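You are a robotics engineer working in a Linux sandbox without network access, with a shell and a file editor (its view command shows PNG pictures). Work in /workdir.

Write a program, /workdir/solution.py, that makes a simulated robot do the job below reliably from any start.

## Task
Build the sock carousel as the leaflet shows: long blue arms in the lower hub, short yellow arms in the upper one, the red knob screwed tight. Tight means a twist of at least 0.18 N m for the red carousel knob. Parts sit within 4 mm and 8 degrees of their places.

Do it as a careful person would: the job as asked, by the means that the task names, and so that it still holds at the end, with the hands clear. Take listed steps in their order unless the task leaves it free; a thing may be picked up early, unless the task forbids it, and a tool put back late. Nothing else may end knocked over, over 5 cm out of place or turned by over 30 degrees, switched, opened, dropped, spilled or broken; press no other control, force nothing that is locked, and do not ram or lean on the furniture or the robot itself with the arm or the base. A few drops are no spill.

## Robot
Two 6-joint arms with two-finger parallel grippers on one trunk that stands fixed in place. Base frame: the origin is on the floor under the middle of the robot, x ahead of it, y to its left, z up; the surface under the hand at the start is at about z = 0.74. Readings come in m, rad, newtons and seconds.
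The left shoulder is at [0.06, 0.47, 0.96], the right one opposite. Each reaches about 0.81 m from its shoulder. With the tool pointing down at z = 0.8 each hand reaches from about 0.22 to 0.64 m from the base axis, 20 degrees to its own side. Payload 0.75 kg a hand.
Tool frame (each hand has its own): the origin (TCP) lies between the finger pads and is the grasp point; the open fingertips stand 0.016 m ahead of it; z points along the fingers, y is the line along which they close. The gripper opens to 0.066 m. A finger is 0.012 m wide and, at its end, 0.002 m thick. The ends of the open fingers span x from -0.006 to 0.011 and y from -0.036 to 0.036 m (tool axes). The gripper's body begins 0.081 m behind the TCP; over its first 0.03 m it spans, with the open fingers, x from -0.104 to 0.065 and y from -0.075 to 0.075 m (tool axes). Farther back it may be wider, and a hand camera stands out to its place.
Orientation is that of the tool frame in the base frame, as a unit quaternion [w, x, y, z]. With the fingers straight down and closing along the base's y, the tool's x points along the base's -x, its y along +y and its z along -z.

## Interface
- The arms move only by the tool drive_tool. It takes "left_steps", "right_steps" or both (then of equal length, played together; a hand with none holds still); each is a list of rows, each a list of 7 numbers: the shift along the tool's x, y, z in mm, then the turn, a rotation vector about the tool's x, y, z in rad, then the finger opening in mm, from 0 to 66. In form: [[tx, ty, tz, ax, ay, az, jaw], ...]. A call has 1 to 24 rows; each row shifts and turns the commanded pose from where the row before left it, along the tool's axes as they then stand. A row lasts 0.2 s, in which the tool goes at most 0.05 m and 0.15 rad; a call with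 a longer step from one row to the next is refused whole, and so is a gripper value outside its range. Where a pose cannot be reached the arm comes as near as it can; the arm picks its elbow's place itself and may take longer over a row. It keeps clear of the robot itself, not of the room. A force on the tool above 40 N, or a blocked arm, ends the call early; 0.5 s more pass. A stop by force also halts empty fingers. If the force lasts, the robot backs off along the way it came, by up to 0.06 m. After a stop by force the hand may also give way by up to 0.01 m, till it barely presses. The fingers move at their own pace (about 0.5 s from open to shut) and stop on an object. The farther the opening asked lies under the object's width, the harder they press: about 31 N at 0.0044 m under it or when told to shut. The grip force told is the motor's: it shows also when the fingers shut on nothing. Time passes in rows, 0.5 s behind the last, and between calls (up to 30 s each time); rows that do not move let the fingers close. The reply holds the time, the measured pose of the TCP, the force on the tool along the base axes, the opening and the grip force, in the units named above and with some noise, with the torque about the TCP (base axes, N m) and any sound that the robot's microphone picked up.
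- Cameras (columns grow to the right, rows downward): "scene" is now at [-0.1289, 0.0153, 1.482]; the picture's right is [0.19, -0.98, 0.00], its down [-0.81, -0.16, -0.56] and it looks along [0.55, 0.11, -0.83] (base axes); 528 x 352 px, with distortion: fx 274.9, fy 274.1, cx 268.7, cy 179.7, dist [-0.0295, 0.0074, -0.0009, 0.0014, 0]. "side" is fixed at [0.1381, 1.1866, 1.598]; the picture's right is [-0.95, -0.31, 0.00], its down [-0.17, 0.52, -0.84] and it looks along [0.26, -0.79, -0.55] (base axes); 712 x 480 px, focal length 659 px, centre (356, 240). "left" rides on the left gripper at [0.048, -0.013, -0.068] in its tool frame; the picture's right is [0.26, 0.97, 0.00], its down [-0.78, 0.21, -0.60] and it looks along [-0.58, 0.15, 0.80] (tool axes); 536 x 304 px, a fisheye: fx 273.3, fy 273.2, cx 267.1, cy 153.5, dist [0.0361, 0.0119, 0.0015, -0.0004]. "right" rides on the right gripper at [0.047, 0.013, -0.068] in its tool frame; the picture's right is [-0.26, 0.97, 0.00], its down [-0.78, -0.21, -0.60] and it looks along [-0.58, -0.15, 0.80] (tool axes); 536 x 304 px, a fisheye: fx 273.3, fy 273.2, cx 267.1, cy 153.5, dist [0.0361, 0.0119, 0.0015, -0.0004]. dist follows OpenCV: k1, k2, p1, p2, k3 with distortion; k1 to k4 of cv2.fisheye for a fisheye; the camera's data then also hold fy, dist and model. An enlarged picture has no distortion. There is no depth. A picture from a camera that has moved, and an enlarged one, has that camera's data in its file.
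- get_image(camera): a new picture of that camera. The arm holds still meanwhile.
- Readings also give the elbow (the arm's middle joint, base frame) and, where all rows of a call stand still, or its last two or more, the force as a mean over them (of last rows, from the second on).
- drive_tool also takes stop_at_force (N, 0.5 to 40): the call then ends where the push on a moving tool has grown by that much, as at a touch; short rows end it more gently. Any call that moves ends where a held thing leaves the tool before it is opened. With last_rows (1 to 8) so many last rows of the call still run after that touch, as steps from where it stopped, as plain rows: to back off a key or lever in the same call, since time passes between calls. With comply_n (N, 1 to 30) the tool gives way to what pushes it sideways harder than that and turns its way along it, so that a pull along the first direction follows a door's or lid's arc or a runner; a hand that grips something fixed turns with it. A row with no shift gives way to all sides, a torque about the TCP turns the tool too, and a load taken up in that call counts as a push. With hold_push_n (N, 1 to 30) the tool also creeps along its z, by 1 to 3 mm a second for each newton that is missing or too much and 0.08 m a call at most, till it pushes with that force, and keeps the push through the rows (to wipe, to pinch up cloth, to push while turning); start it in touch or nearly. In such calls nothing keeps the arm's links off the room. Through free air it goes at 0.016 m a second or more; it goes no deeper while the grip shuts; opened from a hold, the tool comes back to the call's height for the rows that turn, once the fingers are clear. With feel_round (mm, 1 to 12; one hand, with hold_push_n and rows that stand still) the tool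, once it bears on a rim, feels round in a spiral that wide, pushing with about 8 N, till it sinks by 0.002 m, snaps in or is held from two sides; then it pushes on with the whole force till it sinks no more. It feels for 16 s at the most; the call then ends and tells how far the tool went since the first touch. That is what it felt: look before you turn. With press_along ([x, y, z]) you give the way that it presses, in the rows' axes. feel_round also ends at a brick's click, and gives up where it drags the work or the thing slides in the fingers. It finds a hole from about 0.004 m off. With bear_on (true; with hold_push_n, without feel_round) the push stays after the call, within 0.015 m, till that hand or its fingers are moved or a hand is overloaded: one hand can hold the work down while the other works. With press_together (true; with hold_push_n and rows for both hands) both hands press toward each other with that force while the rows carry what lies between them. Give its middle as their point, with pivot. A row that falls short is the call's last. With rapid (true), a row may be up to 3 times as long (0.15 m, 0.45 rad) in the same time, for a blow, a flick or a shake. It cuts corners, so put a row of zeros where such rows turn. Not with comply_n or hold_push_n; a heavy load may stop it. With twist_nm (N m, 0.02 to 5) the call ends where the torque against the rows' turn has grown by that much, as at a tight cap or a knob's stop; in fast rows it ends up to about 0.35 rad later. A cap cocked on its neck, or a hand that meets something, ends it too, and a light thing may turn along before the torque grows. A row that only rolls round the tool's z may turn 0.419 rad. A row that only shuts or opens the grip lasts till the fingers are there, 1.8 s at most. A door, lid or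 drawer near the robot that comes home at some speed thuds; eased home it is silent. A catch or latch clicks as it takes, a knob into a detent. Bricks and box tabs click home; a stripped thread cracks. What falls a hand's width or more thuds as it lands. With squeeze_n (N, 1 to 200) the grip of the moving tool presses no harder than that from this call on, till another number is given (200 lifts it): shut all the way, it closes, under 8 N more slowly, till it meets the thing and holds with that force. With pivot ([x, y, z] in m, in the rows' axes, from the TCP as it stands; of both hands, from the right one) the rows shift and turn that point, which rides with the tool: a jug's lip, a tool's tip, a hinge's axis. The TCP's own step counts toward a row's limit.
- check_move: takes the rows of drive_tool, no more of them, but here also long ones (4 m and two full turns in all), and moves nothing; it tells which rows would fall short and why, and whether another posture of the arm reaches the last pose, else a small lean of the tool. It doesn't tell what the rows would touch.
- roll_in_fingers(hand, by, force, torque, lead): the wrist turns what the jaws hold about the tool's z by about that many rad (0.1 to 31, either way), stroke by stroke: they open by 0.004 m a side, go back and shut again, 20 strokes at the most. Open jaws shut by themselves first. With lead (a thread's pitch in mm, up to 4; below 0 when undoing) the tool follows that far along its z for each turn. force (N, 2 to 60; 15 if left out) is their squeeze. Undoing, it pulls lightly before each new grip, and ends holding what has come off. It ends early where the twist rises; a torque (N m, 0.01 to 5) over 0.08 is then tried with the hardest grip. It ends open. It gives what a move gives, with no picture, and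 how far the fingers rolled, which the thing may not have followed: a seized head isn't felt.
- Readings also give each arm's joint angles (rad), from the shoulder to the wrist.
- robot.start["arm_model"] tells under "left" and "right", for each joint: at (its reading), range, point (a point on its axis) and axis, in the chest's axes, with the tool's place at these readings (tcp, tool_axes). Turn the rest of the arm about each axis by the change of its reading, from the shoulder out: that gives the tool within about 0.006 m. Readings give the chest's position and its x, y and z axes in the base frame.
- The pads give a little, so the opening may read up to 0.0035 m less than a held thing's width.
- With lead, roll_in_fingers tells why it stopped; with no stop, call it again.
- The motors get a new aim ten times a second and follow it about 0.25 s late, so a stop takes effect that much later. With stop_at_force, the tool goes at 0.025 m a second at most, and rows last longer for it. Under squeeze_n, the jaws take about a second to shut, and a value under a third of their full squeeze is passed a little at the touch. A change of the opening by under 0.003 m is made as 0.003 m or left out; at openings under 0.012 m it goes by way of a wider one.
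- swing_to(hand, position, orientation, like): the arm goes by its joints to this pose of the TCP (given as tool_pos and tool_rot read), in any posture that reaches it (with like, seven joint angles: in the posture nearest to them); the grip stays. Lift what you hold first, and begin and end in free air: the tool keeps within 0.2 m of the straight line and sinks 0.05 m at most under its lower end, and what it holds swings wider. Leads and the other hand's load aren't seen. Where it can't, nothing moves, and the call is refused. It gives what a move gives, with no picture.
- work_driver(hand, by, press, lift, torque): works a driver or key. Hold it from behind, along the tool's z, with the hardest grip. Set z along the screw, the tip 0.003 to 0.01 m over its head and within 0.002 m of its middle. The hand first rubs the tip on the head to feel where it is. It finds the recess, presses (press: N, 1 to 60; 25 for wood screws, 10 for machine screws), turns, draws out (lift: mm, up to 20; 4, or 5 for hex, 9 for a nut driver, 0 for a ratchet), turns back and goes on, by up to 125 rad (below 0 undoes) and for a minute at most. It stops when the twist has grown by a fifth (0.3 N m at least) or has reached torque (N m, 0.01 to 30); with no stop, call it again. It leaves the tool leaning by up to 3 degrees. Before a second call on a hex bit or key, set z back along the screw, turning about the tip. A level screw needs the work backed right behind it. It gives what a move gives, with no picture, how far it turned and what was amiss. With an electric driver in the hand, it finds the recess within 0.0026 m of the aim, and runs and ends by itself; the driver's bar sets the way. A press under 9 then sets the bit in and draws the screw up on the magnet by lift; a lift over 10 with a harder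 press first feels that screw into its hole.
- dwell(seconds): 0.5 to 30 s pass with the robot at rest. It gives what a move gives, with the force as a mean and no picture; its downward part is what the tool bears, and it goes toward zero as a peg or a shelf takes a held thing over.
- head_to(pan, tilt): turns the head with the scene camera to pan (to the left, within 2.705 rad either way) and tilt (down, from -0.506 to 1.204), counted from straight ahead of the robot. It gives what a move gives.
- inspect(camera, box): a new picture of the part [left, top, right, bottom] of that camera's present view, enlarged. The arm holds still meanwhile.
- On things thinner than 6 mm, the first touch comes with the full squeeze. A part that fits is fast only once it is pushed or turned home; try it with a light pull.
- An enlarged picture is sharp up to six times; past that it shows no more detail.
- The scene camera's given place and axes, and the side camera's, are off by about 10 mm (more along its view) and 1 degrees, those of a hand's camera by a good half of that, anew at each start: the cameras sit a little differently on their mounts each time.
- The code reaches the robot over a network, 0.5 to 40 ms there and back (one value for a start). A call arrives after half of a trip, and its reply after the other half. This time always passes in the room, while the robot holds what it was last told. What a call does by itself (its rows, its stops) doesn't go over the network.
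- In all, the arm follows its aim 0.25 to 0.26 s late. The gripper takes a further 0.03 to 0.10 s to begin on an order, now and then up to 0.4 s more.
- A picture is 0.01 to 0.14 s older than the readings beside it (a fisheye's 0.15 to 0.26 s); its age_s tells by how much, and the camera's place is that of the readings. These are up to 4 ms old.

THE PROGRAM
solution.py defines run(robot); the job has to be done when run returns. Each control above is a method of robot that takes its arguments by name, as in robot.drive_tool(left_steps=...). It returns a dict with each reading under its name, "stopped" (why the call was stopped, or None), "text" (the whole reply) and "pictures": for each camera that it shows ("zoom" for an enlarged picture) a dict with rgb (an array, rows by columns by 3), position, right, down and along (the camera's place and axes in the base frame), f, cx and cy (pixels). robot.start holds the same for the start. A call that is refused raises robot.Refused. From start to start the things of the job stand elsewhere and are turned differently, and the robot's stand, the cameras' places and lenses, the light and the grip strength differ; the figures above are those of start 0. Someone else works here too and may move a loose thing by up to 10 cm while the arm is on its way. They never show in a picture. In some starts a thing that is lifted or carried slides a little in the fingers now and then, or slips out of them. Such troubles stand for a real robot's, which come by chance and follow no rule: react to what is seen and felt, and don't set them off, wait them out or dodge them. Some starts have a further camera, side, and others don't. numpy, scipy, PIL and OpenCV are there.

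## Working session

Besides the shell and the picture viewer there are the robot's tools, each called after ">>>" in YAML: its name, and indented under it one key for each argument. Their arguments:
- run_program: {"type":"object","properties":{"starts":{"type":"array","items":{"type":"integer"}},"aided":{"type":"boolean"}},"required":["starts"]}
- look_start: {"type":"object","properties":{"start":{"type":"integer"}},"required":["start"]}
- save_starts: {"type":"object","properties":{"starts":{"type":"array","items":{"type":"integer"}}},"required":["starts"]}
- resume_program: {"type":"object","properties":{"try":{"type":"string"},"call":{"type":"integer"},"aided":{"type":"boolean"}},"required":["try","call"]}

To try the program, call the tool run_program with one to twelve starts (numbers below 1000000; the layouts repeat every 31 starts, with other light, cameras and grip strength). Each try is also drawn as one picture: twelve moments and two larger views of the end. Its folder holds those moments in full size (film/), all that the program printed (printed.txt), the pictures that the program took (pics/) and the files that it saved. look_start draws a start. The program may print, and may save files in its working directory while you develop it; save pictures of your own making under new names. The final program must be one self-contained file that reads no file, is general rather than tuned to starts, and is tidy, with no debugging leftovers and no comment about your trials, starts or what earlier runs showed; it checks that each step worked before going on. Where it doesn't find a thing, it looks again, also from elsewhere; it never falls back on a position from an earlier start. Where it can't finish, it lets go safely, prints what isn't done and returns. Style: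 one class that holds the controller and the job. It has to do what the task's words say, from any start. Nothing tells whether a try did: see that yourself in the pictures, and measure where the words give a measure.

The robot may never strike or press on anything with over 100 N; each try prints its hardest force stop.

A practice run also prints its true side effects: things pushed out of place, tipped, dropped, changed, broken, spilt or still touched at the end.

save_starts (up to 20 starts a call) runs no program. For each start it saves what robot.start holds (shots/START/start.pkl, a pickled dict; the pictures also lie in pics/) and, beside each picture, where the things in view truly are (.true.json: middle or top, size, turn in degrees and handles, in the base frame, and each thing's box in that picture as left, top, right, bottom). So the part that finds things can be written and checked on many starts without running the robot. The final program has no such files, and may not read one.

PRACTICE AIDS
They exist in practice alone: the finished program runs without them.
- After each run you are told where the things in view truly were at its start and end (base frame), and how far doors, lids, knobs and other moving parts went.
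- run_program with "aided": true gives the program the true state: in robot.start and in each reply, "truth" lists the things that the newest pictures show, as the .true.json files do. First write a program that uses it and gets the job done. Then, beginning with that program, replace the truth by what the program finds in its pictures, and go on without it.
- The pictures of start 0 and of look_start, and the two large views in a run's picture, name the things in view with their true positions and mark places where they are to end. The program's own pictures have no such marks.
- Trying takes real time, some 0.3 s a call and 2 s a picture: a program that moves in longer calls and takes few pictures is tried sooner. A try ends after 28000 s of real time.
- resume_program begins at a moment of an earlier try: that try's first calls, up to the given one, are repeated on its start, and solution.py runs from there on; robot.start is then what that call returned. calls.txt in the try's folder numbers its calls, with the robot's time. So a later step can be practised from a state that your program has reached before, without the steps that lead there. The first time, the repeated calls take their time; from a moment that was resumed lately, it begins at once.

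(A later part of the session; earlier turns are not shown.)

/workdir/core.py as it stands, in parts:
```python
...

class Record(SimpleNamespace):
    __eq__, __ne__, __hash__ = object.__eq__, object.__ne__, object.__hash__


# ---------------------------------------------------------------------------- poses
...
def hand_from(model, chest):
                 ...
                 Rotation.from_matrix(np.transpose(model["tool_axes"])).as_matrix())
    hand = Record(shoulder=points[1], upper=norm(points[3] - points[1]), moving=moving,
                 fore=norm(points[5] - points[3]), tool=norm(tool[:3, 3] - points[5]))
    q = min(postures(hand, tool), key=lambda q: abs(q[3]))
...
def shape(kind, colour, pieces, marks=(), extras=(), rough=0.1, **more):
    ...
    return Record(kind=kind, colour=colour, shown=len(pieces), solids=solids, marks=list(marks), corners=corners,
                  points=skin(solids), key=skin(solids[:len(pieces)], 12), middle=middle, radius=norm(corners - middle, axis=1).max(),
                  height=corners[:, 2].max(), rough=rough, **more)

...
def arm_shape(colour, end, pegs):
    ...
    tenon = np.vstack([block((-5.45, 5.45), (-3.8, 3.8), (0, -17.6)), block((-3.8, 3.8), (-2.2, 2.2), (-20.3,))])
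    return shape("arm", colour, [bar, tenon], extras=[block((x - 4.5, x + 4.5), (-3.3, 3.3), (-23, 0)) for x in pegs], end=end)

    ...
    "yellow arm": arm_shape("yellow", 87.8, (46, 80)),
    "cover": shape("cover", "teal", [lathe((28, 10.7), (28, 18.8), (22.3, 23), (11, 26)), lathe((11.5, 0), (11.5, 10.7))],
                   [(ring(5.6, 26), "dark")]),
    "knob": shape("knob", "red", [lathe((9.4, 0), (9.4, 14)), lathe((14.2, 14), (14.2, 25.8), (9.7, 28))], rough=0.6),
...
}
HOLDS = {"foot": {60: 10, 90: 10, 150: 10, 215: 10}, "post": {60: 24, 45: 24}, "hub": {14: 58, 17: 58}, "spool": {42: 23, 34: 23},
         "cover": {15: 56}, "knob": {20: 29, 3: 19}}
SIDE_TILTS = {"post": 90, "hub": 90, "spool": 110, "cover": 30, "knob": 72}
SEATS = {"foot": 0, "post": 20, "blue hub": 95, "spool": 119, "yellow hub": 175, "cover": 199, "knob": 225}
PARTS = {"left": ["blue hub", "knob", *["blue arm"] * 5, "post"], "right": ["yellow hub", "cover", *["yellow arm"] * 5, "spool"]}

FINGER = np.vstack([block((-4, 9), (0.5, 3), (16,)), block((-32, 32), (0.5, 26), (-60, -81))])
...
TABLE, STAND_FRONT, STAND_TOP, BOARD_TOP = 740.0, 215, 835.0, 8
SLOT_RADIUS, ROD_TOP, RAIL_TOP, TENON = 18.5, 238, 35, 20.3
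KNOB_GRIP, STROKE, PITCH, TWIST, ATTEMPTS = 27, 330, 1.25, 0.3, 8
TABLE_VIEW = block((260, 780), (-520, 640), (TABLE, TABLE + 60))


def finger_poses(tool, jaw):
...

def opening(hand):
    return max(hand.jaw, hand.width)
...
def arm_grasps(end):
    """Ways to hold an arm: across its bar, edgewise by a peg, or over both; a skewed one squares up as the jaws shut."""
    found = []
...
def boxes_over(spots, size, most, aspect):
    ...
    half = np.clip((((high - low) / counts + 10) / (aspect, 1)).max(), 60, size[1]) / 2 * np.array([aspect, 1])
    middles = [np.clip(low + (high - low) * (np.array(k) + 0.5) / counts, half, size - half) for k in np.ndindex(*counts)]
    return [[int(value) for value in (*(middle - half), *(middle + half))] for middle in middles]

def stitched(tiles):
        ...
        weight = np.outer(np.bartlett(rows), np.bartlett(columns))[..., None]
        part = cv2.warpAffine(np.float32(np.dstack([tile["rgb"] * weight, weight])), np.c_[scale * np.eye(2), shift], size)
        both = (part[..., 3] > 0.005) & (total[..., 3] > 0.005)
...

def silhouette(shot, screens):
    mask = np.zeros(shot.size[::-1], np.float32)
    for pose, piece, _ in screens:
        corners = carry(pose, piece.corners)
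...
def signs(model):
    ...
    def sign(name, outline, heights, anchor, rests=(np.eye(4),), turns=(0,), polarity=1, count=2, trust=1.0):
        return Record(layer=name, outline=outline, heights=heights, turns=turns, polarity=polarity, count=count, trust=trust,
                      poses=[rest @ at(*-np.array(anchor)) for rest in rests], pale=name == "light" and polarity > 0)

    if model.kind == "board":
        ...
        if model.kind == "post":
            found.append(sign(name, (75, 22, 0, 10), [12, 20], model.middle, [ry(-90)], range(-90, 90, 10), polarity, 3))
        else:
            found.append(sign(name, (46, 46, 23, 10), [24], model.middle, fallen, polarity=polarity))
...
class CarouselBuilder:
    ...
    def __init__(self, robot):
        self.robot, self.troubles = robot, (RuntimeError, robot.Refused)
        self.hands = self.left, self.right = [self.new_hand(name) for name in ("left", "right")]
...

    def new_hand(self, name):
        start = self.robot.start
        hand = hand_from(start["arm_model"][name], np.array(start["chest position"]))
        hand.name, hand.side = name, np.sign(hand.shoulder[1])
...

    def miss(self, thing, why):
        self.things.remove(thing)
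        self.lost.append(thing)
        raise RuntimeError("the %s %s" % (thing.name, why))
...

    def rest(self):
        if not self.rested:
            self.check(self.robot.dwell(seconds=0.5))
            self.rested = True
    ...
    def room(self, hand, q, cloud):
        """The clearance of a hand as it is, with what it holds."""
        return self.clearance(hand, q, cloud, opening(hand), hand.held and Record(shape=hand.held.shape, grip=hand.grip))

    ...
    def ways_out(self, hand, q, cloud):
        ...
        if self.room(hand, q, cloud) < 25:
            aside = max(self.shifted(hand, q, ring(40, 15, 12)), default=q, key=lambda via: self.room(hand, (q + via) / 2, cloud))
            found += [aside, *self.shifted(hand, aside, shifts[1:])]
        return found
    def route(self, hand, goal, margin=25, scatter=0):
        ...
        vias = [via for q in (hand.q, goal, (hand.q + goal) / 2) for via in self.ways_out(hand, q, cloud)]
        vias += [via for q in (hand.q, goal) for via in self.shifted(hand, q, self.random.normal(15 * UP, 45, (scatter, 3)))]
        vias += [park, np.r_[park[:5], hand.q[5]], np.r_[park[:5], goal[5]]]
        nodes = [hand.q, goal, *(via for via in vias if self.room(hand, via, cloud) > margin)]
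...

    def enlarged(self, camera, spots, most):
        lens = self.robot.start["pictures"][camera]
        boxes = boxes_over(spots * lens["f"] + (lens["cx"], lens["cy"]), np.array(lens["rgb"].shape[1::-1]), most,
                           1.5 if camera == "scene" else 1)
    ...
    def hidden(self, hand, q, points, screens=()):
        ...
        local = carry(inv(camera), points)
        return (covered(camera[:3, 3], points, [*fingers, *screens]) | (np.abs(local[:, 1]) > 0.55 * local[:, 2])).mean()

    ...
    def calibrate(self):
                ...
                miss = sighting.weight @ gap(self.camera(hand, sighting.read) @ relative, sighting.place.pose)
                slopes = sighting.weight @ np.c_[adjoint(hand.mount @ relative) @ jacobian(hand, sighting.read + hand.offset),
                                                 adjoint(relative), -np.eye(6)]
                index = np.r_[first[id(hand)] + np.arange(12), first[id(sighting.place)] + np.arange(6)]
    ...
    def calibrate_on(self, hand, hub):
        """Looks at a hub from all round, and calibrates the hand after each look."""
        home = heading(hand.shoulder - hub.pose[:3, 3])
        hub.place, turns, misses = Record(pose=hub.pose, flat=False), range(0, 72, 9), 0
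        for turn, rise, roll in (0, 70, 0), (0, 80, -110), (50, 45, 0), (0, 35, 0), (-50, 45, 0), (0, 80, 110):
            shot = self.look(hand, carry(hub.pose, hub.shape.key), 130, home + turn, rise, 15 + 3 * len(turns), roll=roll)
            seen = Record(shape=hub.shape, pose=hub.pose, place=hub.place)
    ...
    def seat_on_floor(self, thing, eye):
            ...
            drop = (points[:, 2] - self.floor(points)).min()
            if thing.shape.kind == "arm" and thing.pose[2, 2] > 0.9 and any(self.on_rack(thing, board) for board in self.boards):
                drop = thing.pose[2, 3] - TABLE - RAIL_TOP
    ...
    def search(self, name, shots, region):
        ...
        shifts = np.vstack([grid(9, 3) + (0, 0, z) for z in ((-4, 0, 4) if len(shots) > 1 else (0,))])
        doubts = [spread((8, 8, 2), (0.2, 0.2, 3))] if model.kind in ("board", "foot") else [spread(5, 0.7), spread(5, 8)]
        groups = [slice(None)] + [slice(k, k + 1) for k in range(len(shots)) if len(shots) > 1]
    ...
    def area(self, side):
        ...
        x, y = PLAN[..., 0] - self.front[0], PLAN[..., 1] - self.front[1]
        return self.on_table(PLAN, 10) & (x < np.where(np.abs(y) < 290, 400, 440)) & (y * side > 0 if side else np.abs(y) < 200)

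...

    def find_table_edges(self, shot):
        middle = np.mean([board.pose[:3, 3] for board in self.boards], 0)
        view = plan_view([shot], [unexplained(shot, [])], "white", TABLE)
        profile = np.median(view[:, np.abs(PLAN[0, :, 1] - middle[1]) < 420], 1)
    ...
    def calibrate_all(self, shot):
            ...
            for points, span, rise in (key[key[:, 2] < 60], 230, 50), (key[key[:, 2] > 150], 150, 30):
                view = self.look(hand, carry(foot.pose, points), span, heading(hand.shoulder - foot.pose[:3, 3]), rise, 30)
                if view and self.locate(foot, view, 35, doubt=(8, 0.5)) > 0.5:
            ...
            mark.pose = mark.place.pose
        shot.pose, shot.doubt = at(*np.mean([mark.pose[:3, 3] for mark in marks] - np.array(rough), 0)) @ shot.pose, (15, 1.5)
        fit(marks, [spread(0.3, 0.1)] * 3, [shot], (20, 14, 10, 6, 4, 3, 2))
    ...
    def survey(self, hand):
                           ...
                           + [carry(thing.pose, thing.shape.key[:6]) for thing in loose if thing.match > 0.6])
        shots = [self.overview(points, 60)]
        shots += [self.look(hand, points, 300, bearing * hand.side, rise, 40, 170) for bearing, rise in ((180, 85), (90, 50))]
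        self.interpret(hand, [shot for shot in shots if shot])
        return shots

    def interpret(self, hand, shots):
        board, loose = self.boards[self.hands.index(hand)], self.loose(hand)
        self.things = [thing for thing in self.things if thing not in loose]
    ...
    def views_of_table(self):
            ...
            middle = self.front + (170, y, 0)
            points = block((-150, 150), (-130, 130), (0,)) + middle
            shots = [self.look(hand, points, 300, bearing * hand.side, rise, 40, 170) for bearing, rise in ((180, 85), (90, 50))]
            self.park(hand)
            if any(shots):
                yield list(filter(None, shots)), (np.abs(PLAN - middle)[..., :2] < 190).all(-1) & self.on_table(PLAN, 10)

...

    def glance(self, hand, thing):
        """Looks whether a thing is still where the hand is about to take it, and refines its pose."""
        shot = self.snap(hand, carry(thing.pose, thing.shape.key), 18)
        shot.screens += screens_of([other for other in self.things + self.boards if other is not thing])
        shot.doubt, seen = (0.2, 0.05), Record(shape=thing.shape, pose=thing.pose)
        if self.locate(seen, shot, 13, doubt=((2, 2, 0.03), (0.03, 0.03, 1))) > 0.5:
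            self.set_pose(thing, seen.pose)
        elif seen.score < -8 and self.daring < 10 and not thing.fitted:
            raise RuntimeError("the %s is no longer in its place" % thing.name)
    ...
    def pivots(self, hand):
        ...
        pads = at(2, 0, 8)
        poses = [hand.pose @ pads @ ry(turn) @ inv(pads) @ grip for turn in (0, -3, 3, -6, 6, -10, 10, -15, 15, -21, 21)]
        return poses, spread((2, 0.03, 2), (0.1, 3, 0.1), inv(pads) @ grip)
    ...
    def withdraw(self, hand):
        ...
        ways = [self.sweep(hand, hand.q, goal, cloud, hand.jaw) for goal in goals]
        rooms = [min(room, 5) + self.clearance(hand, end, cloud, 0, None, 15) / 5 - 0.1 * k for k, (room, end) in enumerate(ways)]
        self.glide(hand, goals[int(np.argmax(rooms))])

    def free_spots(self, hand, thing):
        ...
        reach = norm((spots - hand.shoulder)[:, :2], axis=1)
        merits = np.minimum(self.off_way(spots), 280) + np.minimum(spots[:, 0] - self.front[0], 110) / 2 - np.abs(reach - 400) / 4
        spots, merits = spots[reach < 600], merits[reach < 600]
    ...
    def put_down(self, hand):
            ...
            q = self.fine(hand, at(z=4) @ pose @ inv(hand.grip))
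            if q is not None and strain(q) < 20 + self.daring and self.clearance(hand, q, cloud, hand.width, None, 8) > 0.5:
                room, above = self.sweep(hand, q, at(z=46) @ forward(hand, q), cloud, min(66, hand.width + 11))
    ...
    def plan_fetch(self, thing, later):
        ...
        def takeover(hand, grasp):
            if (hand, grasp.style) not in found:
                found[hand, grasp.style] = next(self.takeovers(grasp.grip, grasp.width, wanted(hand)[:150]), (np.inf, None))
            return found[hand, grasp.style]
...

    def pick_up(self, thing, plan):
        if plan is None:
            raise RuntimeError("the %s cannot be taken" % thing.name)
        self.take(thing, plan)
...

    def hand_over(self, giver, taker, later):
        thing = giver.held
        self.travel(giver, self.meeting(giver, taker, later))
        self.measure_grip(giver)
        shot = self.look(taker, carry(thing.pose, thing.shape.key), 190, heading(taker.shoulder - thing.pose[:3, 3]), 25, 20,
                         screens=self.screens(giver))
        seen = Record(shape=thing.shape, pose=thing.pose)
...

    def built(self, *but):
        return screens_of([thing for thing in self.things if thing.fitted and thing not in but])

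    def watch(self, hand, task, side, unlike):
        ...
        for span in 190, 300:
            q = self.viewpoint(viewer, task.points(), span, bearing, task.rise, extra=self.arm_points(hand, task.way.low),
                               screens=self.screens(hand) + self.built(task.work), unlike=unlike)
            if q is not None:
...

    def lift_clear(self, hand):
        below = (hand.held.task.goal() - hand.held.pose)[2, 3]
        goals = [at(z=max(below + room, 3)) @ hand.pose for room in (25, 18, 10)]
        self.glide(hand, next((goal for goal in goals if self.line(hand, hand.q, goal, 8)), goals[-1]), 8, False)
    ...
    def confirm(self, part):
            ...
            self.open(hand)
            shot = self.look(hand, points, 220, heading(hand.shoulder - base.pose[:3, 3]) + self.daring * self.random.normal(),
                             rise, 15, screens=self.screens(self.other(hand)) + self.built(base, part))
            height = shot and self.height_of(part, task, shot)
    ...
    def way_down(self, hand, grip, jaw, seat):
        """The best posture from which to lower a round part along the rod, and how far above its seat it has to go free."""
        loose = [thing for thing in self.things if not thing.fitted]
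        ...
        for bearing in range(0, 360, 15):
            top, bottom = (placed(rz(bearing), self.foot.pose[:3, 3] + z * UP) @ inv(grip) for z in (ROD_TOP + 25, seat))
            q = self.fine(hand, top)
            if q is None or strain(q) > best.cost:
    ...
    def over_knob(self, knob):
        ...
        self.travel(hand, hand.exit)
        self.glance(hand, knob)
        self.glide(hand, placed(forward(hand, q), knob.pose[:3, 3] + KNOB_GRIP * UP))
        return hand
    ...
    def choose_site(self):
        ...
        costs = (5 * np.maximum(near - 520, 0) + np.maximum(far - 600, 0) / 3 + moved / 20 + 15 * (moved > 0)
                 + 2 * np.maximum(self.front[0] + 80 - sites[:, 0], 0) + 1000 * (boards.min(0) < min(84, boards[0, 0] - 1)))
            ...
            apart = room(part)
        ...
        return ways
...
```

```bash
cd /workdir; cp core.py old/core_030.py; cat > e40.py <<'E'
from ed import *
# ---- behaviour
sub('''    def glance(self, hand, thing):
        """Looks whether a thing is still where the hand is about to take it, and refines its pose."""
        shot = self.snap(hand, carry(thing.pose, thing.shape.key), 18)
''','''    def glance(self, hand, thing, span=13):
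        """Looks whether a thing is within a span of where the hand is about to take it, and refines its pose."""
        shot = self.snap(hand, carry(thing.pose, thing.shape.key), span + 5)
''')
sub("self.locate(seen, shot, 13, doubt=((2, 2, 0.03)","self.locate(seen, shot, span, doubt=((2, 2, 0.03)")
sub("elif seen.score < -8 and self.daring < 10 and not thing.fitted:","elif seen.match < 0.45 - self.daring / 25 and thing is not self.foot:")
sub("        self.glance(hand, knob)\n","        self.glance(hand, knob, 27)\n")
sub("self.robot, self.troubles = robot, (RuntimeError, robot.Refused)","self.robot, self.troubles = robot, (RuntimeError, ValueError, IndexError, cv2.error, robot.Refused)")
E
python3 e40.py; ./build.sh; cp core.py old/core_031a.py
cat > e41.py <<'E'
from ed import *
sub('''                  points=skin(solids), key=skin(solids[:len(pieces)], 12), middle=middle, radius=norm(corners - middle, axis=1).max(),
                  height=corners''','''                  points=skin(solids), key=skin(solids[:len(pieces)], 12), middle=middle,
                  radius=norm(corners - middle, axis=1).max(), height=corners''')
sub('''    return shape("arm", colour, [bar, tenon], extras=[block((x - 4.5, x + 4.5), (-3.3, 3.3), (-23, 0)) for x in pegs], end=end)''',
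'''    extras = [block((x - 4.5, x + 4.5), (-3.3, 3.3), (-23, 0)) for x in pegs]
    return shape("arm", colour, [bar, tenon], extras=extras, end=end)''')
sub('''    "cover": shape("cover", "teal", [lathe((28, 10.7), (28, 18.8), (22.3, 23), (11, 26)), lathe((11.5, 0), (11.5, 10.7))],
                   [(ring''','''    "cover": shape("cover", "teal", [lathe((28, 10.7), (28, 18.8), (22.3, 23), (11, 26)),
                                     lathe((11.5, 0), (11.5, 10.7))], [(ring''')
sub('''HOLDS = {"foot": {60: 10, 90: 10, 150: 10, 215: 10}, "post": {60: 24, 45: 24}, "hub": {14: 58, 17: 58}, "spool": {42: 23, 34: 23},
         "cover"''','''# The heights at which a round part can be gripped, each with its width there.
HOLDS = {"foot": {60: 10, 90: 10, 150: 10, 215: 10}, "post": {60: 24, 45: 24}, "hub": {14: 58, 17: 58},
         "spool": {42: 23, 34: 23}, "cover"''')
sub('SIDE_TILTS = {','# How far a part leans when it lies on its side, and how high above the table it sits on the rod.\nSIDE_TILTS = {')
sub('''"post"], "right": ["yellow hub"''','''"post"],
         "right": ["yellow hub"''')
sub('''"""Ways to hold an arm: across its bar, edgewise by a peg, or over both; a skewed one squares up as the jaws shut."""''',
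    '''"""Ways to hold an arm: by its bar, by a peg or over both; a skewed one squares up as the jaws shut."""''')
sub('''    middles = [np.clip(low + (high - low) * (np.array(k) + 0.5) / counts, half, size - half) for k in np.ndindex(*counts)]''',
'''    middles = [np.clip(low + (high - low) * (np.array(k) + 0.5) / counts, half, size - half)
               for k in np.ndindex(*counts)]''')
sub('''        part = cv2.warpAffine(np.float32(np.dstack([tile["rgb"] * weight, weight])), np.c_[scale * np.eye(2), shift], size)''',
'''        weighted = np.float32(np.dstack([tile["rgb"] * weight, weight]))
        part = cv2.warpAffine(weighted, np.c_[scale * np.eye(2), shift], size)''')
sub('''polarity=polarity, count=count, trust=trust,
                      poses=[rest @ at(*-np.array(anchor)) for rest in rests], pale=name == "light" and polarity > 0)''',
'''polarity=polarity, count=count,
                      trust=trust, poses=[rest @ at(*-np.array(anchor)) for rest in rests],
                      pale=name == "light" and polarity > 0)''')
sub('''[ry(-90)], range(-90, 90, 10), polarity, 3))''','''[ry(-90)], range(-90, 90, 10),
                              polarity, 3))''')
sub('''        return self.clearance(hand, q, cloud, opening(hand), hand.held and Record(shape=hand.held.shape, grip=hand.grip))''',
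'''        load = hand.held and Record(shape=hand.held.shape, grip=hand.grip)
        return self.clearance(hand, q, cloud, opening(hand), load)''')
sub('''ring(40, 15, 12)), default=q, key=lambda via''','''ring(40, 15, 12)), default=q,
                        key=lambda via''')
sub('''        vias += [via for q in (hand.q, goal) for via in self.shifted(hand, q, self.random''','''        vias += [via for q in (hand.q, goal)
                 for via in self.shifted(hand, q, self.random''')
sub('''        return (covered(camera[:3, 3], points, [*fingers, *screens]) | (np.abs(local[:, 1]) > 0.55 * local[:, 2])).mean()''',
'''        outside = np.abs(local[:, 1]) > 0.55 * local[:, 2]
        return (covered(camera[:3, 3], points, [*fingers, *screens]) | outside).mean()''')
sub('''                slopes = sighting.weight @ np.c_[adjoint(hand.mount @ relative) @ jacobian(hand, sighting.read + hand.offset),
                                                 adjoint(relative), -np.eye(6)]''',
'''                motion = adjoint(hand.mount @ relative) @ jacobian(hand, sighting.read + hand.offset)
                slopes = sighting.weight @ np.c_[motion, adjoint(relative), -np.eye(6)]''')
sub('''            shot = self.look(hand, carry(hub.pose, hub.shape.key), 130, home + turn, rise, 15 + 3 * len(turns), roll=roll)''',
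'''            points = carry(hub.pose, hub.shape.key)
            shot = self.look(hand, points, 130, home + turn, rise, 15 + 3 * len(turns), roll=roll)''')
sub('''            if thing.shape.kind == "arm" and thing.pose[2, 2] > 0.9 and any(self.on_rack(thing, board) for board in self.boards):''',
'''            upright_arm = thing.shape.kind == "arm" and thing.pose[2, 2] > 0.9
            if upright_arm and any(self.on_rack(thing, board) for board in self.boards):''')
sub('''        doubts = [spread((8, 8, 2), (0.2, 0.2, 3))] if model.kind in ("board", "foot") else [spread(5, 0.7), spread(5, 8)]''',
'''        flat = model.kind in ("board", "foot")
        doubts = [spread((8, 8, 2), (0.2, 0.2, 3))] if flat else [spread(5, 0.7), spread(5, 8)]''')
sub('''        return self.on_table(PLAN, 10) & (x < np.where(np.abs(y) < 290, 400, 440)) & (y * side > 0 if side else np.abs(y) < 200)''',
'''        on_side = y * side > 0 if side else np.abs(y) < 200
        return self.on_table(PLAN, 10) & (x < np.where(np.abs(y) < 290, 400, 440)) & on_side''')
sub('''                view = self.look(hand, carry(foot.pose, points), span, heading(hand.shoulder - foot.pose[:3, 3]), rise, 30)''',
'''                home = heading(hand.shoulder - foot.pose[:3, 3])
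                view = self.look(hand, carry(foot.pose, points), span, home, rise, 30)''')
sub('''        shot.pose, shot.doubt = at(*np.mean([mark.pose[:3, 3] for mark in marks] - np.array(rough), 0)) @ shot.pose, (15, 1.5)''',
'''        shift = np.mean([mark.pose[:3, 3] for mark in marks] - np.array(rough), 0)
        shot.pose, shot.doubt = at(*shift) @ shot.pose, (15, 1.5)''')
sub('''        shots = [self.overview(points, 60)]
        shots += [self.look(hand, points, 300, bearing * hand.side, rise, 40, 170) for bearing, rise in ((180, 85), (90, 50))]
        self.interpret(hand, [shot for shot in shots if shot])
        return shots

    def interpret(self, hand, shots):
''','''        shots = [self.overview(points, 60), *self.wide_views(hand, points)]
        self.interpret(hand, shots)
        return shots

    def wide_views(self, hand, points):
        """Pictures of a part of the table from above and from the hand's side, as far as it gets there."""
        shots = [self.look(hand, points, 300, bearing * hand.side, rise, 40, 170)
                 for bearing, rise in ((180, 85), (90, 50))]
        return [shot for shot in shots if shot]

    def interpret(self, hand, shots):
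        """Replaces the board and the loose parts of a hand's side by what pictures show of them."""
''')
sub('''            points = block((-150, 150), (-130, 130), (0,)) + middle
            shots = [self.look(hand, points, 300, bearing * hand.side, rise, 40, 170) for bearing, rise in ((180, 85), (90, 50))]
            self.park(hand)
            if any(shots):
                yield list(filter(None, shots)), (''','''            shots = self.wide_views(hand, block((-150, 150), (-130, 130), (0,)) + middle)
            self.park(hand)
            if shots:
                yield shots, (''')
sub('''        poses = [hand.pose @ pads @ ry(turn) @ inv(pads) @ grip for turn in (0, -3, 3, -6, 6, -10, 10, -15, 15, -21, 21)]''',
'''        turns = 0, -3, 3, -6, 6, -10, 10, -15, 15, -21, 21
        poses = [hand.pose @ pads @ ry(turn) @ inv(pads) @ grip for turn in turns]''')
sub(''' / 5 - 0.1 * k for k, (room, end) in enumerate(ways)]''',''' / 5 - 0.1 * k
                 for k, (room, end) in enumerate(ways)]''')
sub('''        merits = np.minimum(self.off_way(spots), 280) + np.minimum(spots[:, 0] - self.front[0], 110) / 2 - np.abs(reach - 400) / 4''',
'''        merits = (np.minimum(self.off_way(spots), 280) + np.minimum(spots[:, 0] - self.front[0], 110) / 2
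                  - np.abs(reach - 400) / 4)''')
sub('''            if q is not None and strain(q) < 20 + self.daring and self.clearance(hand, q, cloud, hand.width, None, 8) > 0.5:''',
'''            easy = q is not None and strain(q) < 20 + self.daring
            if easy and self.clearance(hand, q, cloud, hand.width, None, 8) > 0.5:''')
sub('''                found[hand, grasp.style] = next(self.takeovers(grasp.grip, grasp.width, wanted(hand)[:150]), (np.inf, None))''',
'''                options = self.takeovers(grasp.grip, grasp.width, wanted(hand)[:150])
                found[hand, grasp.style] = next(options, (np.inf, None))''')
sub('''        shot = self.look(taker, carry(thing.pose, thing.shape.key), 190, heading(taker.shoulder - thing.pose[:3, 3]), 25, 20,
                         screens=self.screens(giver))''','''        home = heading(taker.shoulder - thing.pose[:3, 3])
        shot = self.look(taker, carry(thing.pose, thing.shape.key), 190, home, 25, 20, screens=self.screens(giver))''')
sub('''task.rise, extra=self.arm_points(hand, task.way.low),
                               screens=self.screens(hand) + self.built(task.work), unlike=unlike)''','''task.rise, unlike=unlike,
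                               extra=self.arm_points(hand, task.way.low),
                               screens=self.screens(hand) + self.built(task.work))''')
sub('''            shot = self.look(hand, points, 220, heading(hand.shoulder - base.pose[:3, 3]) + self.daring * self.random.normal(),
                             rise, 15, screens=self.screens(self.other(hand)) + self.built(base, part))''',
'''            bearing = heading(hand.shoulder - base.pose[:3, 3]) + self.daring * self.random.normal()
            shot = self.look(hand, points, 220, bearing, rise, 15,
                             screens=self.screens(self.other(hand)) + self.built(base, part))''')
sub('''"""The best posture from which to lower a round part along the rod, and how far above its seat it has to go free."""''',
    '''"""The best posture from which to lower a round part along the rod, and how far it has to slide by itself."""''')
sub('''z * UP) @ inv(grip) for z in (ROD_TOP + 25, seat))''','''z * UP) @ inv(grip)
                           for z in (ROD_TOP + 25, seat))''')
sub('''sites[:, 0], 0) + 1000 * (boards''','''sites[:, 0], 0)
                 + 1000 * (boards''')
sub('''            if not 30 < grasp.style[1] < 85 or any(q is None or self.clearance(hand, q, clouds[hand], 30) < 8 for q in way):''',
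'''            hindered = (q is None or self.clearance(hand, q, clouds[hand], 30) < 8 for q in way)
            if not 30 < grasp.style[1] < 85 or any(hindered):''')
sub('''                ways.append(Record(cost=strain(q) + strain(low) / 2 + 90 / room + 40 * cramped, heading=bearing, q=q, low=low))''',
'''                cost = strain(q) + strain(low) / 2 + 90 / room + 40 * cramped
                ways.append(Record(cost=cost, heading=bearing, q=q, low=low))''')
sub('''range(0, 360, 20) if min(abs(wrap''','''range(0, 360, 20)
                  if min(abs(wrap''')
sub('''            bearings = np.linspace(first - 20 * way, first + turn - np.degrees(girth / radius) * way, int(abs(turn) / 5) + 6)''',
'''            last = first + turn - np.degrees(girth / radius) * way
            bearings = np.linspace(first - 20 * way, last, int(abs(turn) / 5) + 6)''')
sub('''        shots = [self.look(hand, points, 270, heading(hand.shoulder - hub.pose[:3, 3]), 55, 20), self.overview(points, 20)]''',
'''        home = heading(hand.shoulder - hub.pose[:3, 3])
        shots = [self.look(hand, points, 270, home, 55, 20), self.overview(points, 20)]''')
sub('''            key = hand.name, grasp.style, hub.pose.tobytes()
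            if key not in costs:
                upright = abs(grasp.across[1]) > 0.9 and grasp.grip[2, 2] < 0
                costs[key] = self.way_in(hand, grasp.grip, hub, True).cost + 0.3 * grasp.middle[0] if upright else np.inf
            return costs[key]''','''            key = hand.name, grasp.style, hub.pose.tobytes()
            if key not in costs:
                upright = abs(grasp.across[1]) > 0.9 and grasp.grip[2, 2] < 0
                cost = self.way_in(hand, grasp.grip, hub, True).cost if upright else np.inf
                costs[key] = cost + 0.3 * grasp.middle[0]
            return costs[key]''')
sub('''        home = heading(self.other(hand).shoulder - hub.pose[:3, 3])
        task = Record(''','''        home = heading(self.other(hand).shoulder - hub.pose[:3, 3])
        watched = np.vstack([block((-6, 6), (-4, 4), (-20, -10, 10)), (70, 0, 5)])
        task = Record(''')
sub('''hub.shape.key[::4]),
                                      carry(arm.pose, np.vstack([block((-6, 6), (-4, 4), (-20, -10, 10)), (70, 0, 5)]))]))''','''hub.shape.key[::4]), carry(arm.pose, watched)]))''')
sub('''                if low is not None and high is not None and all(self.clearance(hand, q, cloud, 0) > 2 for q in (low, high)):''',
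'''                if all(q is not None and self.clearance(hand, q, cloud, 0) > 2 for q in (low, high)):''')
# ---- docstrings
sub('''def silhouette(shot, screens):
''','''def silhouette(shot, screens):
    """1 where a picture shows one of the screens."""
''')
sub('''    def new_hand(self, name):
''','''    def new_hand(self, name):
        """The record of an arm: its dimensions, its camera, what is learned about its joints, and what it holds."""
''')
sub('''    def find_table_edges(self, shot):
''','''    def find_table_edges(self, shot):
        """Finds the table's front edge and its sides in a picture of the scene camera."""
''')
sub('''    def pick_up(self, thing, plan):
''','''    def pick_up(self, thing, plan):
        """Takes a thing as planned and lifts it; gives the hand that holds it."""
''')
sub('''    def hand_over(self, giver, taker, later):
''','''    def hand_over(self, giver, taker, later):
        """Passes a part from one hand to the other one, which grips it as later suits."""
''')
sub('''    def prepare(self):
''','''    def prepare(self):
        """Calibrates the hands and cameras, and finds all things."""
''')
sub('''    def build(self):
''','''    def build(self):
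        """Does the job, or tells what is left of it, and ends with the hands clear."""
''')
sub('''    def miss(self, thing, why):
''','''    def miss(self, thing, why):
        """Counts a thing as lost, so that it is looked for before the job goes on."""
''')
sub('''    def rest(self):
''','''    def rest(self):
        """Lets the arms settle once after a move, so that pictures agree with the readings."""
''')
sub('''    def enlarged(self, camera, spots, most):
''','''    def enlarged(self, camera, spots, most):
        """One picture, put together from enlarged ones, that holds the given directions."""
''')
sub('''    def built(self, *but):
''','''    def built(self, *but):
        """What is built so far, as screens that hide things from the cameras."""
''')
sub('''    def lift_clear(self, hand):
''','''    def lift_clear(self, hand):
        """Lifts the held part out of the place that it was meant for."""
''')
sub('''def opening(hand):''','''def opening(hand):''')
sub('''    hand = Record(shoulder=points[1], upper=norm(points[3] - points[1]), moving=moving,
                 fore=''','''    hand = Record(shoulder=points[1], upper=norm(points[3] - points[1]), moving=moving,
                  fore=''')
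sub('''class Record(SimpleNamespace):
''','''class Record(SimpleNamespace):
    """Named values, compared by identity."""

''')
sub('''SLOT_RADIUS, ROD_TOP, RAIL_TOP, TENON = 18.5, 238, 35, 20.3
KNOB_GRIP, STROKE, PITCH, TWIST, ATTEMPTS = 27, 330, 1.25, 0.3, 8
''','''SLOT_RADIUS, ROD_TOP, RAIL_TOP, TENON = 18.5, 238, 35, 20.3
KNOB_GRIP, STROKE, PITCH = 27, 330, 1.25
TWIST = 0.3  # N m as read: the 0.18 that count as tight, the wrist's friction and a reserve
ATTEMPTS = 8
''')
E
python3 e41.py; ./build.sh; awk 'length>120 {print FILENAME":"FNR":"$0}' src/*.py; diff old/core_031a.py core.py | wc -l; grep -n "self.troubles\|troubles" exp.py dry.py | head
```

```text
276
exp.py:92:        r=self.robot; rep=self.reply; tr=self.troubles; tasks=[(t,t.task) for t in self.things+self.lost]; self.robot=self.reply=self.troubles=None
exp.py:94:        pickle.dump((self,Dev.n),open(f'cp_{tag}.pkl','wb')); self.robot=r; self.reply=rep; self.troubles=tr
exp.py:99:    b,Dev.n=pickle.load(open(f'/workdir/runs/{run}/cp_{tag}.pkl','rb')); r=Spy(robot); now=robot.start; r.start=pickle.load(open(f'/workdir/runs/{run}/start.pkl','rb')); pickle.dump(r.start,open('start.pkl','wb')); b.robot=r; b.troubles=(RuntimeError,r.Refused); b.note(now)
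dry.py:60:    b=load(run,tag); b.__class__=Dry; b.robot=Record(Refused=Refused); b.sag=0; b.troubles=(RuntimeError,); b.site=getattr(b,'site',None); [setattr(t,'proud',0) for t in b.things]; out.clear(); t0=time.process_time(); T=[]
```

```bash
cd /workdir; python3 - <<'E'
from ed import *
sub("elif seen.match < 0.45 - self.daring / 25 and thing is not self.foot:","elif seen.score < -8 and seen.match < 0.45 - self.daring / 25 and thing is not self.foot:")
sub('''        shots = [self.overview(points, 60), *self.wide_views(hand, points)]
        self.interpret(hand, shots)
        return shots
''','''        self.interpret(hand, [self.overview(points, 60), *self.wide_views(hand, points)])
''')
s=open('exp.py').read()
s=s.replace("    def survey(self,hand):\n        t=time.process_time(); shots=super().survey(hand);","    def interpret(self,hand,shots):\n        t=time.process_time(); super().interpret(hand,shots);").replace("'%.0fs'%(time.process_time()-t)); return shots","'%.0fs'%(time.process_time()-t))")
open('exp.py','w').write(s)
E
./build.sh; diff old/core_031a.py core.py | grep -c . ; (OMP_NUM_THREADS=1 python3 dry.py 030_start90:0 > /tmp/d1.txt 2>&1 & OMP_NUM_THREADS=1 python3 dry.py 030_start118:0 > /tmp/d2.txt 2>&1; wait); tail -n 12 /tmp/d1.txt /tmp/d2.txt | cut -c1-300; diff old/core_030.py core.py | grep '^[<>]' | sed -n 1,400p | cut -c1-140 | grep '^>' | head -150
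```

```text
279
==> /tmp/d1.txt <==
030_start90 173s 141MB [13, 14, 13, 4, 4, 6, 12, 6, 3, 3, 17, 18, 24, 20, 9, 4, 3, 0, 0, 0] swings 284 site [567. 107.] [425. 104.] edge 81 [516, 680]; PUT knob [454. 540. 740.]; turnb127; HO yellow arm; HO yellow arm; HO yellow arm; turny97; HO yellow arm; awk yellow arm (55.5, 4.7, 45) 10.0; HO ye

==> /tmp/d2.txt <==
030_start118 221s 141MB [23, 14, 13, 3, 8, 9, 37, 6, 3, 3, 18, 18, 27, 15, 12, 5, 7, 0, 0, 0] swings 311 site [545.  64.] [435. 112.] edge 81 [518, 692]; turnb-120; HO blue arm; turnb-172; PUT yellow arm [ 428. -419.  763.]; PUT yellow arm [ 423. -460.  763.]; turny-25; HO yellow arm; HO yellow arm;
>     """Named values, compared by identity."""
> 
>                   fore=norm(points[5] - points[3]), tool=norm(tool[:3, 3] - points[5]))
>                   points=skin(solids), key=skin(solids[:len(pieces)], 12), middle=middle,
>                   radius=norm(corners - middle, axis=1).max(), height=corners[:, 2].max(), rough=rough, **more)
>     extras = [block((x - 4.5, x + 4.5), (-3.3, 3.3), (-23, 0)) for x in pegs]
>     return shape("arm", colour, [bar, tenon], extras=extras, end=end)
>     "cover": shape("cover", "teal", [lathe((28, 10.7), (28, 18.8), (22.3, 23), (11, 26)),
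>                                      lathe((11.5, 0), (11.5, 10.7))], [(ring(5.6, 26), "dark")]),
> # The heights at which a round part can be gripped, each with its width there.
> HOLDS = {"foot": {60: 10, 90: 10, 150: 10, 215: 10}, "post": {60: 24, 45: 24}, "hub": {14: 58, 17: 58},
>          "spool": {42: 23, 34: 23}, "cover": {15: 56}, "knob": {20: 29, 3: 19}}
> # How far a part leans when it lies on its side, and how high above the table it sits on the rod.
> PARTS = {"left": ["blue hub", "knob", *["blue arm"] * 5, "post"],
>          "right": ["yellow hub", "cover", *["yellow arm"] * 5, "spool"]}
> KNOB_GRIP, STROKE, PITCH = 27, 330, 1.25
> TWIST = 0.3  # N m as read: the 0.18 that count as tight, the wrist's friction and a reserve
> ATTEMPTS = 8
>     """Ways to hold an arm: by its bar, by a peg or over both; a skewed one squares up as the jaws shut."""
>     middles = [np.clip(low + (high - low) * (np.array(k) + 0.5) / counts, half, size - half)
>                for k in np.ndindex(*counts)]
>         weighted = np.float32(np.dstack([tile["rgb"] * weight, weight]))
>         part = cv2.warpAffine(weighted, np.c_[scale * np.eye(2), shift], size)
>     """1 where a picture shows one of the screens."""
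>         return Record(layer=name, outline=outline, heights=heights, turns=turns, polarity=polarity, count=count,
>                       trust=trust, poses=[rest @ at(*-np.array(anchor)) for rest in rests],
>                       pale=name == "light" and polarity > 0)
>             found.append(sign(name, (75, 22, 0, 10), [12, 20], model.middle, [ry(-90)], range(-90, 90, 10),
>                               polarity, 3))
>         self.robot, self.troubles = robot, (RuntimeError, ValueError, IndexError, cv2.error, robot.Refused)
>         """The record of an arm: its dimensions, its camera, what is learned about its joints, and what it holds."""
>         """Counts a thing as lost, so that it is looked for before the job goes on."""
>         """Lets the arms settle once after a move, so that pictures agree with the readings."""
>         load = hand.held and Record(shape=hand.held.shape, grip=hand.grip)
>         return self.clearance(hand, q, cloud, opening(hand), load)
>             aside = max(self.shifted(hand, q, ring(40, 15, 12)), default=q,
>                         key=lambda via: self.room(hand, (q + via) / 2, cloud))
>         vias += [via for q in (hand.q, goal)
>                  for via in self.shifted(hand, q, self.random.normal(15 * UP, 45, (scatter, 3)))]
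>         """One picture, put together from enlarged ones, that holds the given directions."""
>         outside = np.abs(local[:, 1]) > 0.55 * local[:, 2]
>         return (covered(camera[:3, 3], points, [*fingers, *screens]) | outside).mean()
>                 motion = adjoint(hand.mount @ relative) @ jacobian(hand, sighting.read + hand.offset)
>                 slopes = sighting.weight @ np.c_[motion, adjoint(relative), -np.eye(6)]
>             points = carry(hub.pose, hub.shape.key)
>             shot = self.look(hand, points, 130, home + turn, rise, 15 + 3 * len(turns), roll=roll)
>             upright_arm = thing.shape.kind == "arm" and thing.pose[2, 2] > 0.9
>             if upright_arm and any(self.on_rack(thing, board) for board in self.boards):
>         flat = model.kind in ("board", "foot")
>         doubts = [spread((8, 8, 2), (0.2, 0.2, 3))] if flat else [spread(5, 0.7), spread(5, 8)]
>         on_side = y * side > 0 if side else np.abs(y) < 200
>         return self.on_table(PLAN, 10) & (x < np.where(np.abs(y) < 290, 400, 440)) & on_side
>         """Finds the table's front edge and its sides in a picture of the scene camera."""
>                 home = heading(hand.shoulder - foot.pose[:3, 3])
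>                 view = self.look(hand, carry(foot.pose, points), span, home, rise, 30)
>         shift = np.mean([mark.pose[:3, 3] for mark in marks] - np.array(rough), 0)
>         shot.pose, shot.doubt = at(*shift) @ shot.pose, (15, 1.5)
>         self.interpret(hand, [self.overview(points, 60), *self.wide_views(hand, points)])
> 
>     def wide_views(self, hand, points):
>         """Pictures of a part of the table from above and from the hand's side, as far as it gets there."""
>         shots = [self.look(hand, points, 300, bearing * hand.side, rise, 40, 170)
>                  for bearing, rise in ((180, 85), (90, 50))]
>         return [shot for shot in shots if shot]
>         """Replaces the board and the loose parts of a hand's side by what pictures show of them."""
>             shots = self.wide_views(hand, block((-150, 150), (-130, 130), (0,)) + middle)
>             if shots:
>                 yield shots, (np.abs(PLAN - middle)[..., :2] < 190).all(-1) & self.on_table(PLAN, 10)
>     def glance(self, hand, thing, span=13):
>         """Looks whether a thing is within a span of where the hand is about to take it, and refines its pose."""
>         shot = self.snap(hand, carry(thing.pose, thing.shape.key), span + 5)
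>         if self.locate(seen, shot, span, doubt=((2, 2, 0.03), (0.03, 0.03, 1))) > 0.5:
>         elif seen.score < -8 and seen.match < 0.45 - self.daring / 25 and thing is not self.foot:
>         turns = 0, -3, 3, -6, 6, -10, 10, -15, 15, -21, 21
>         poses = [hand.pose @ pads @ ry(turn) @ inv(pads) @ grip for turn in turns]
>         rooms = [min(room, 5) + self.clearance(hand, end, cloud, 0, None, 15) / 5 - 0.1 * k
>                  for k, (room, end) in enumerate(ways)]
>         merits = (np.minimum(self.off_way(spots), 280) + np.minimum(spots[:, 0] - self.front[0], 110) / 2
>                   - np.abs(reach - 400) / 4)
>             easy = q is not None and strain(q) < 20 + self.daring
>             if easy and self.clearance(hand, q, cloud, hand.width, None, 8) > 0.5:
>                 options = self.takeovers(grasp.grip, grasp.width, wanted(hand)[:150])
>                 found[hand, grasp.style] = next(options, (np.inf, None))
>         """Takes a thing as planned and lifts it; gives the hand that holds it."""
>         """Passes a part from one hand to the other one, which grips it as later suits."""
>         home = heading(taker.shoulder - thing.pose[:3, 3])
>         shot = self.look(taker, carry(thing.pose, thing.shape.key), 190, home, 25, 20, screens=self.screens(giver))
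>         """What is built so far, as screens that hide things from the cameras."""
>             q = self.viewpoint(viewer, task.points(), span, bearing, task.rise, unlike=unlike,
>                                extra=self.arm_points(hand, task.way.low),
>                                screens=self.screens(hand) + self.built(task.work))
>         """Lifts the held part out of the place that it was meant for."""
>             bearing = heading(hand.shoulder - base.pose[:3, 3]) + self.daring * self.random.normal()
>             shot = self.look(hand, points, 220, bearing, rise, 15,
>                              screens=self.screens(self.other(hand)) + self.built(base, part))
>         """The best posture from which to lower a round part along the rod, and how far it has to slide by itself."""
>             top, bottom = (placed(rz(bearing), self.foot.pose[:3, 3] + z * UP) @ inv(grip)
>                            for z in (ROD_TOP + 25, seat))
>         self.glance(hand, knob, 27)
>                  + 2 * np.maximum(self.front[0] + 80 - sites[:, 0], 0)
>                  + 1000 * (boards.min(0) < min(84, boards[0, 0] - 1)))
>             hindered = (q is None or self.clearance(hand, q, clouds[hand], 30) < 8 for q in way)
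>             if not 30 < grasp.style[1] < 85 or any(hindered):
>                 cost = strain(q) + strain(low) / 2 + 90 / room + 40 * cramped
>                 ways.append(Record(cost=cost, heading=bearing, q=q, low=low))
>         others = [bearing for bearing in range(0, 360, 20)
>                   if min(abs(wrap(bearing - slot)) for slot in slots.values()) > 6]
>             last = first + turn - np.degrees(girth / radius) * way
>             bearings = np.linspace(first - 20 * way, last, int(abs(turn) / 5) + 6)
>         home = heading(hand.shoulder - hub.pose[:3, 3])
>         shots = [self.look(hand, points, 270, home, 55, 20), self.overview(points, 20)]
>                 cost = self.way_in(hand, grasp.grip, hub, True).cost if upright else np.inf
>                 costs[key] = cost + 0.3 * grasp.middle[0]
>         watched = np.vstack([block((-6, 6), (-4, 4), (-20, -10, 10)), (70, 0, 5)])
>             points=lambda: np.vstack([carry(hub.pose, hub.shape.key[::4]), carry(arm.pose, watched)]))
>                 if all(q is not None and self.clearance(hand, q, cloud, 0) > 2 for q in (low, high)):
>         """Calibrates the hands and cameras, and finds all things."""
>         """Does the job, or tells what is left of it, and ends with the hands clear."""
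```

```bash
cd /workdir; grep -c "FAIL" /tmp/d1.txt /tmp/d2.txt; cp core.py solution.py; mkdir -p old/src_031; cp src/*.py old/src_031/; grep -n "open(\|pickle\|import " solution.py | grep -v "self.open\|def open"
```

```text
/tmp/d1.txt:0
/tmp/d2.txt:0
2:import functools
3:import itertools
4:from types import SimpleNamespace
6:import cv2
7:import numpy as np
8:from numpy.linalg import inv, norm
9:from scipy.linalg import block_diag
10:from scipy.sparse.csgraph import dijkstra
11:from scipy.spatial import ConvexHull, cKDTree
12:from scipy.spatial.distance import cdist
13:from scipy.spatial.transform import Rotation
```

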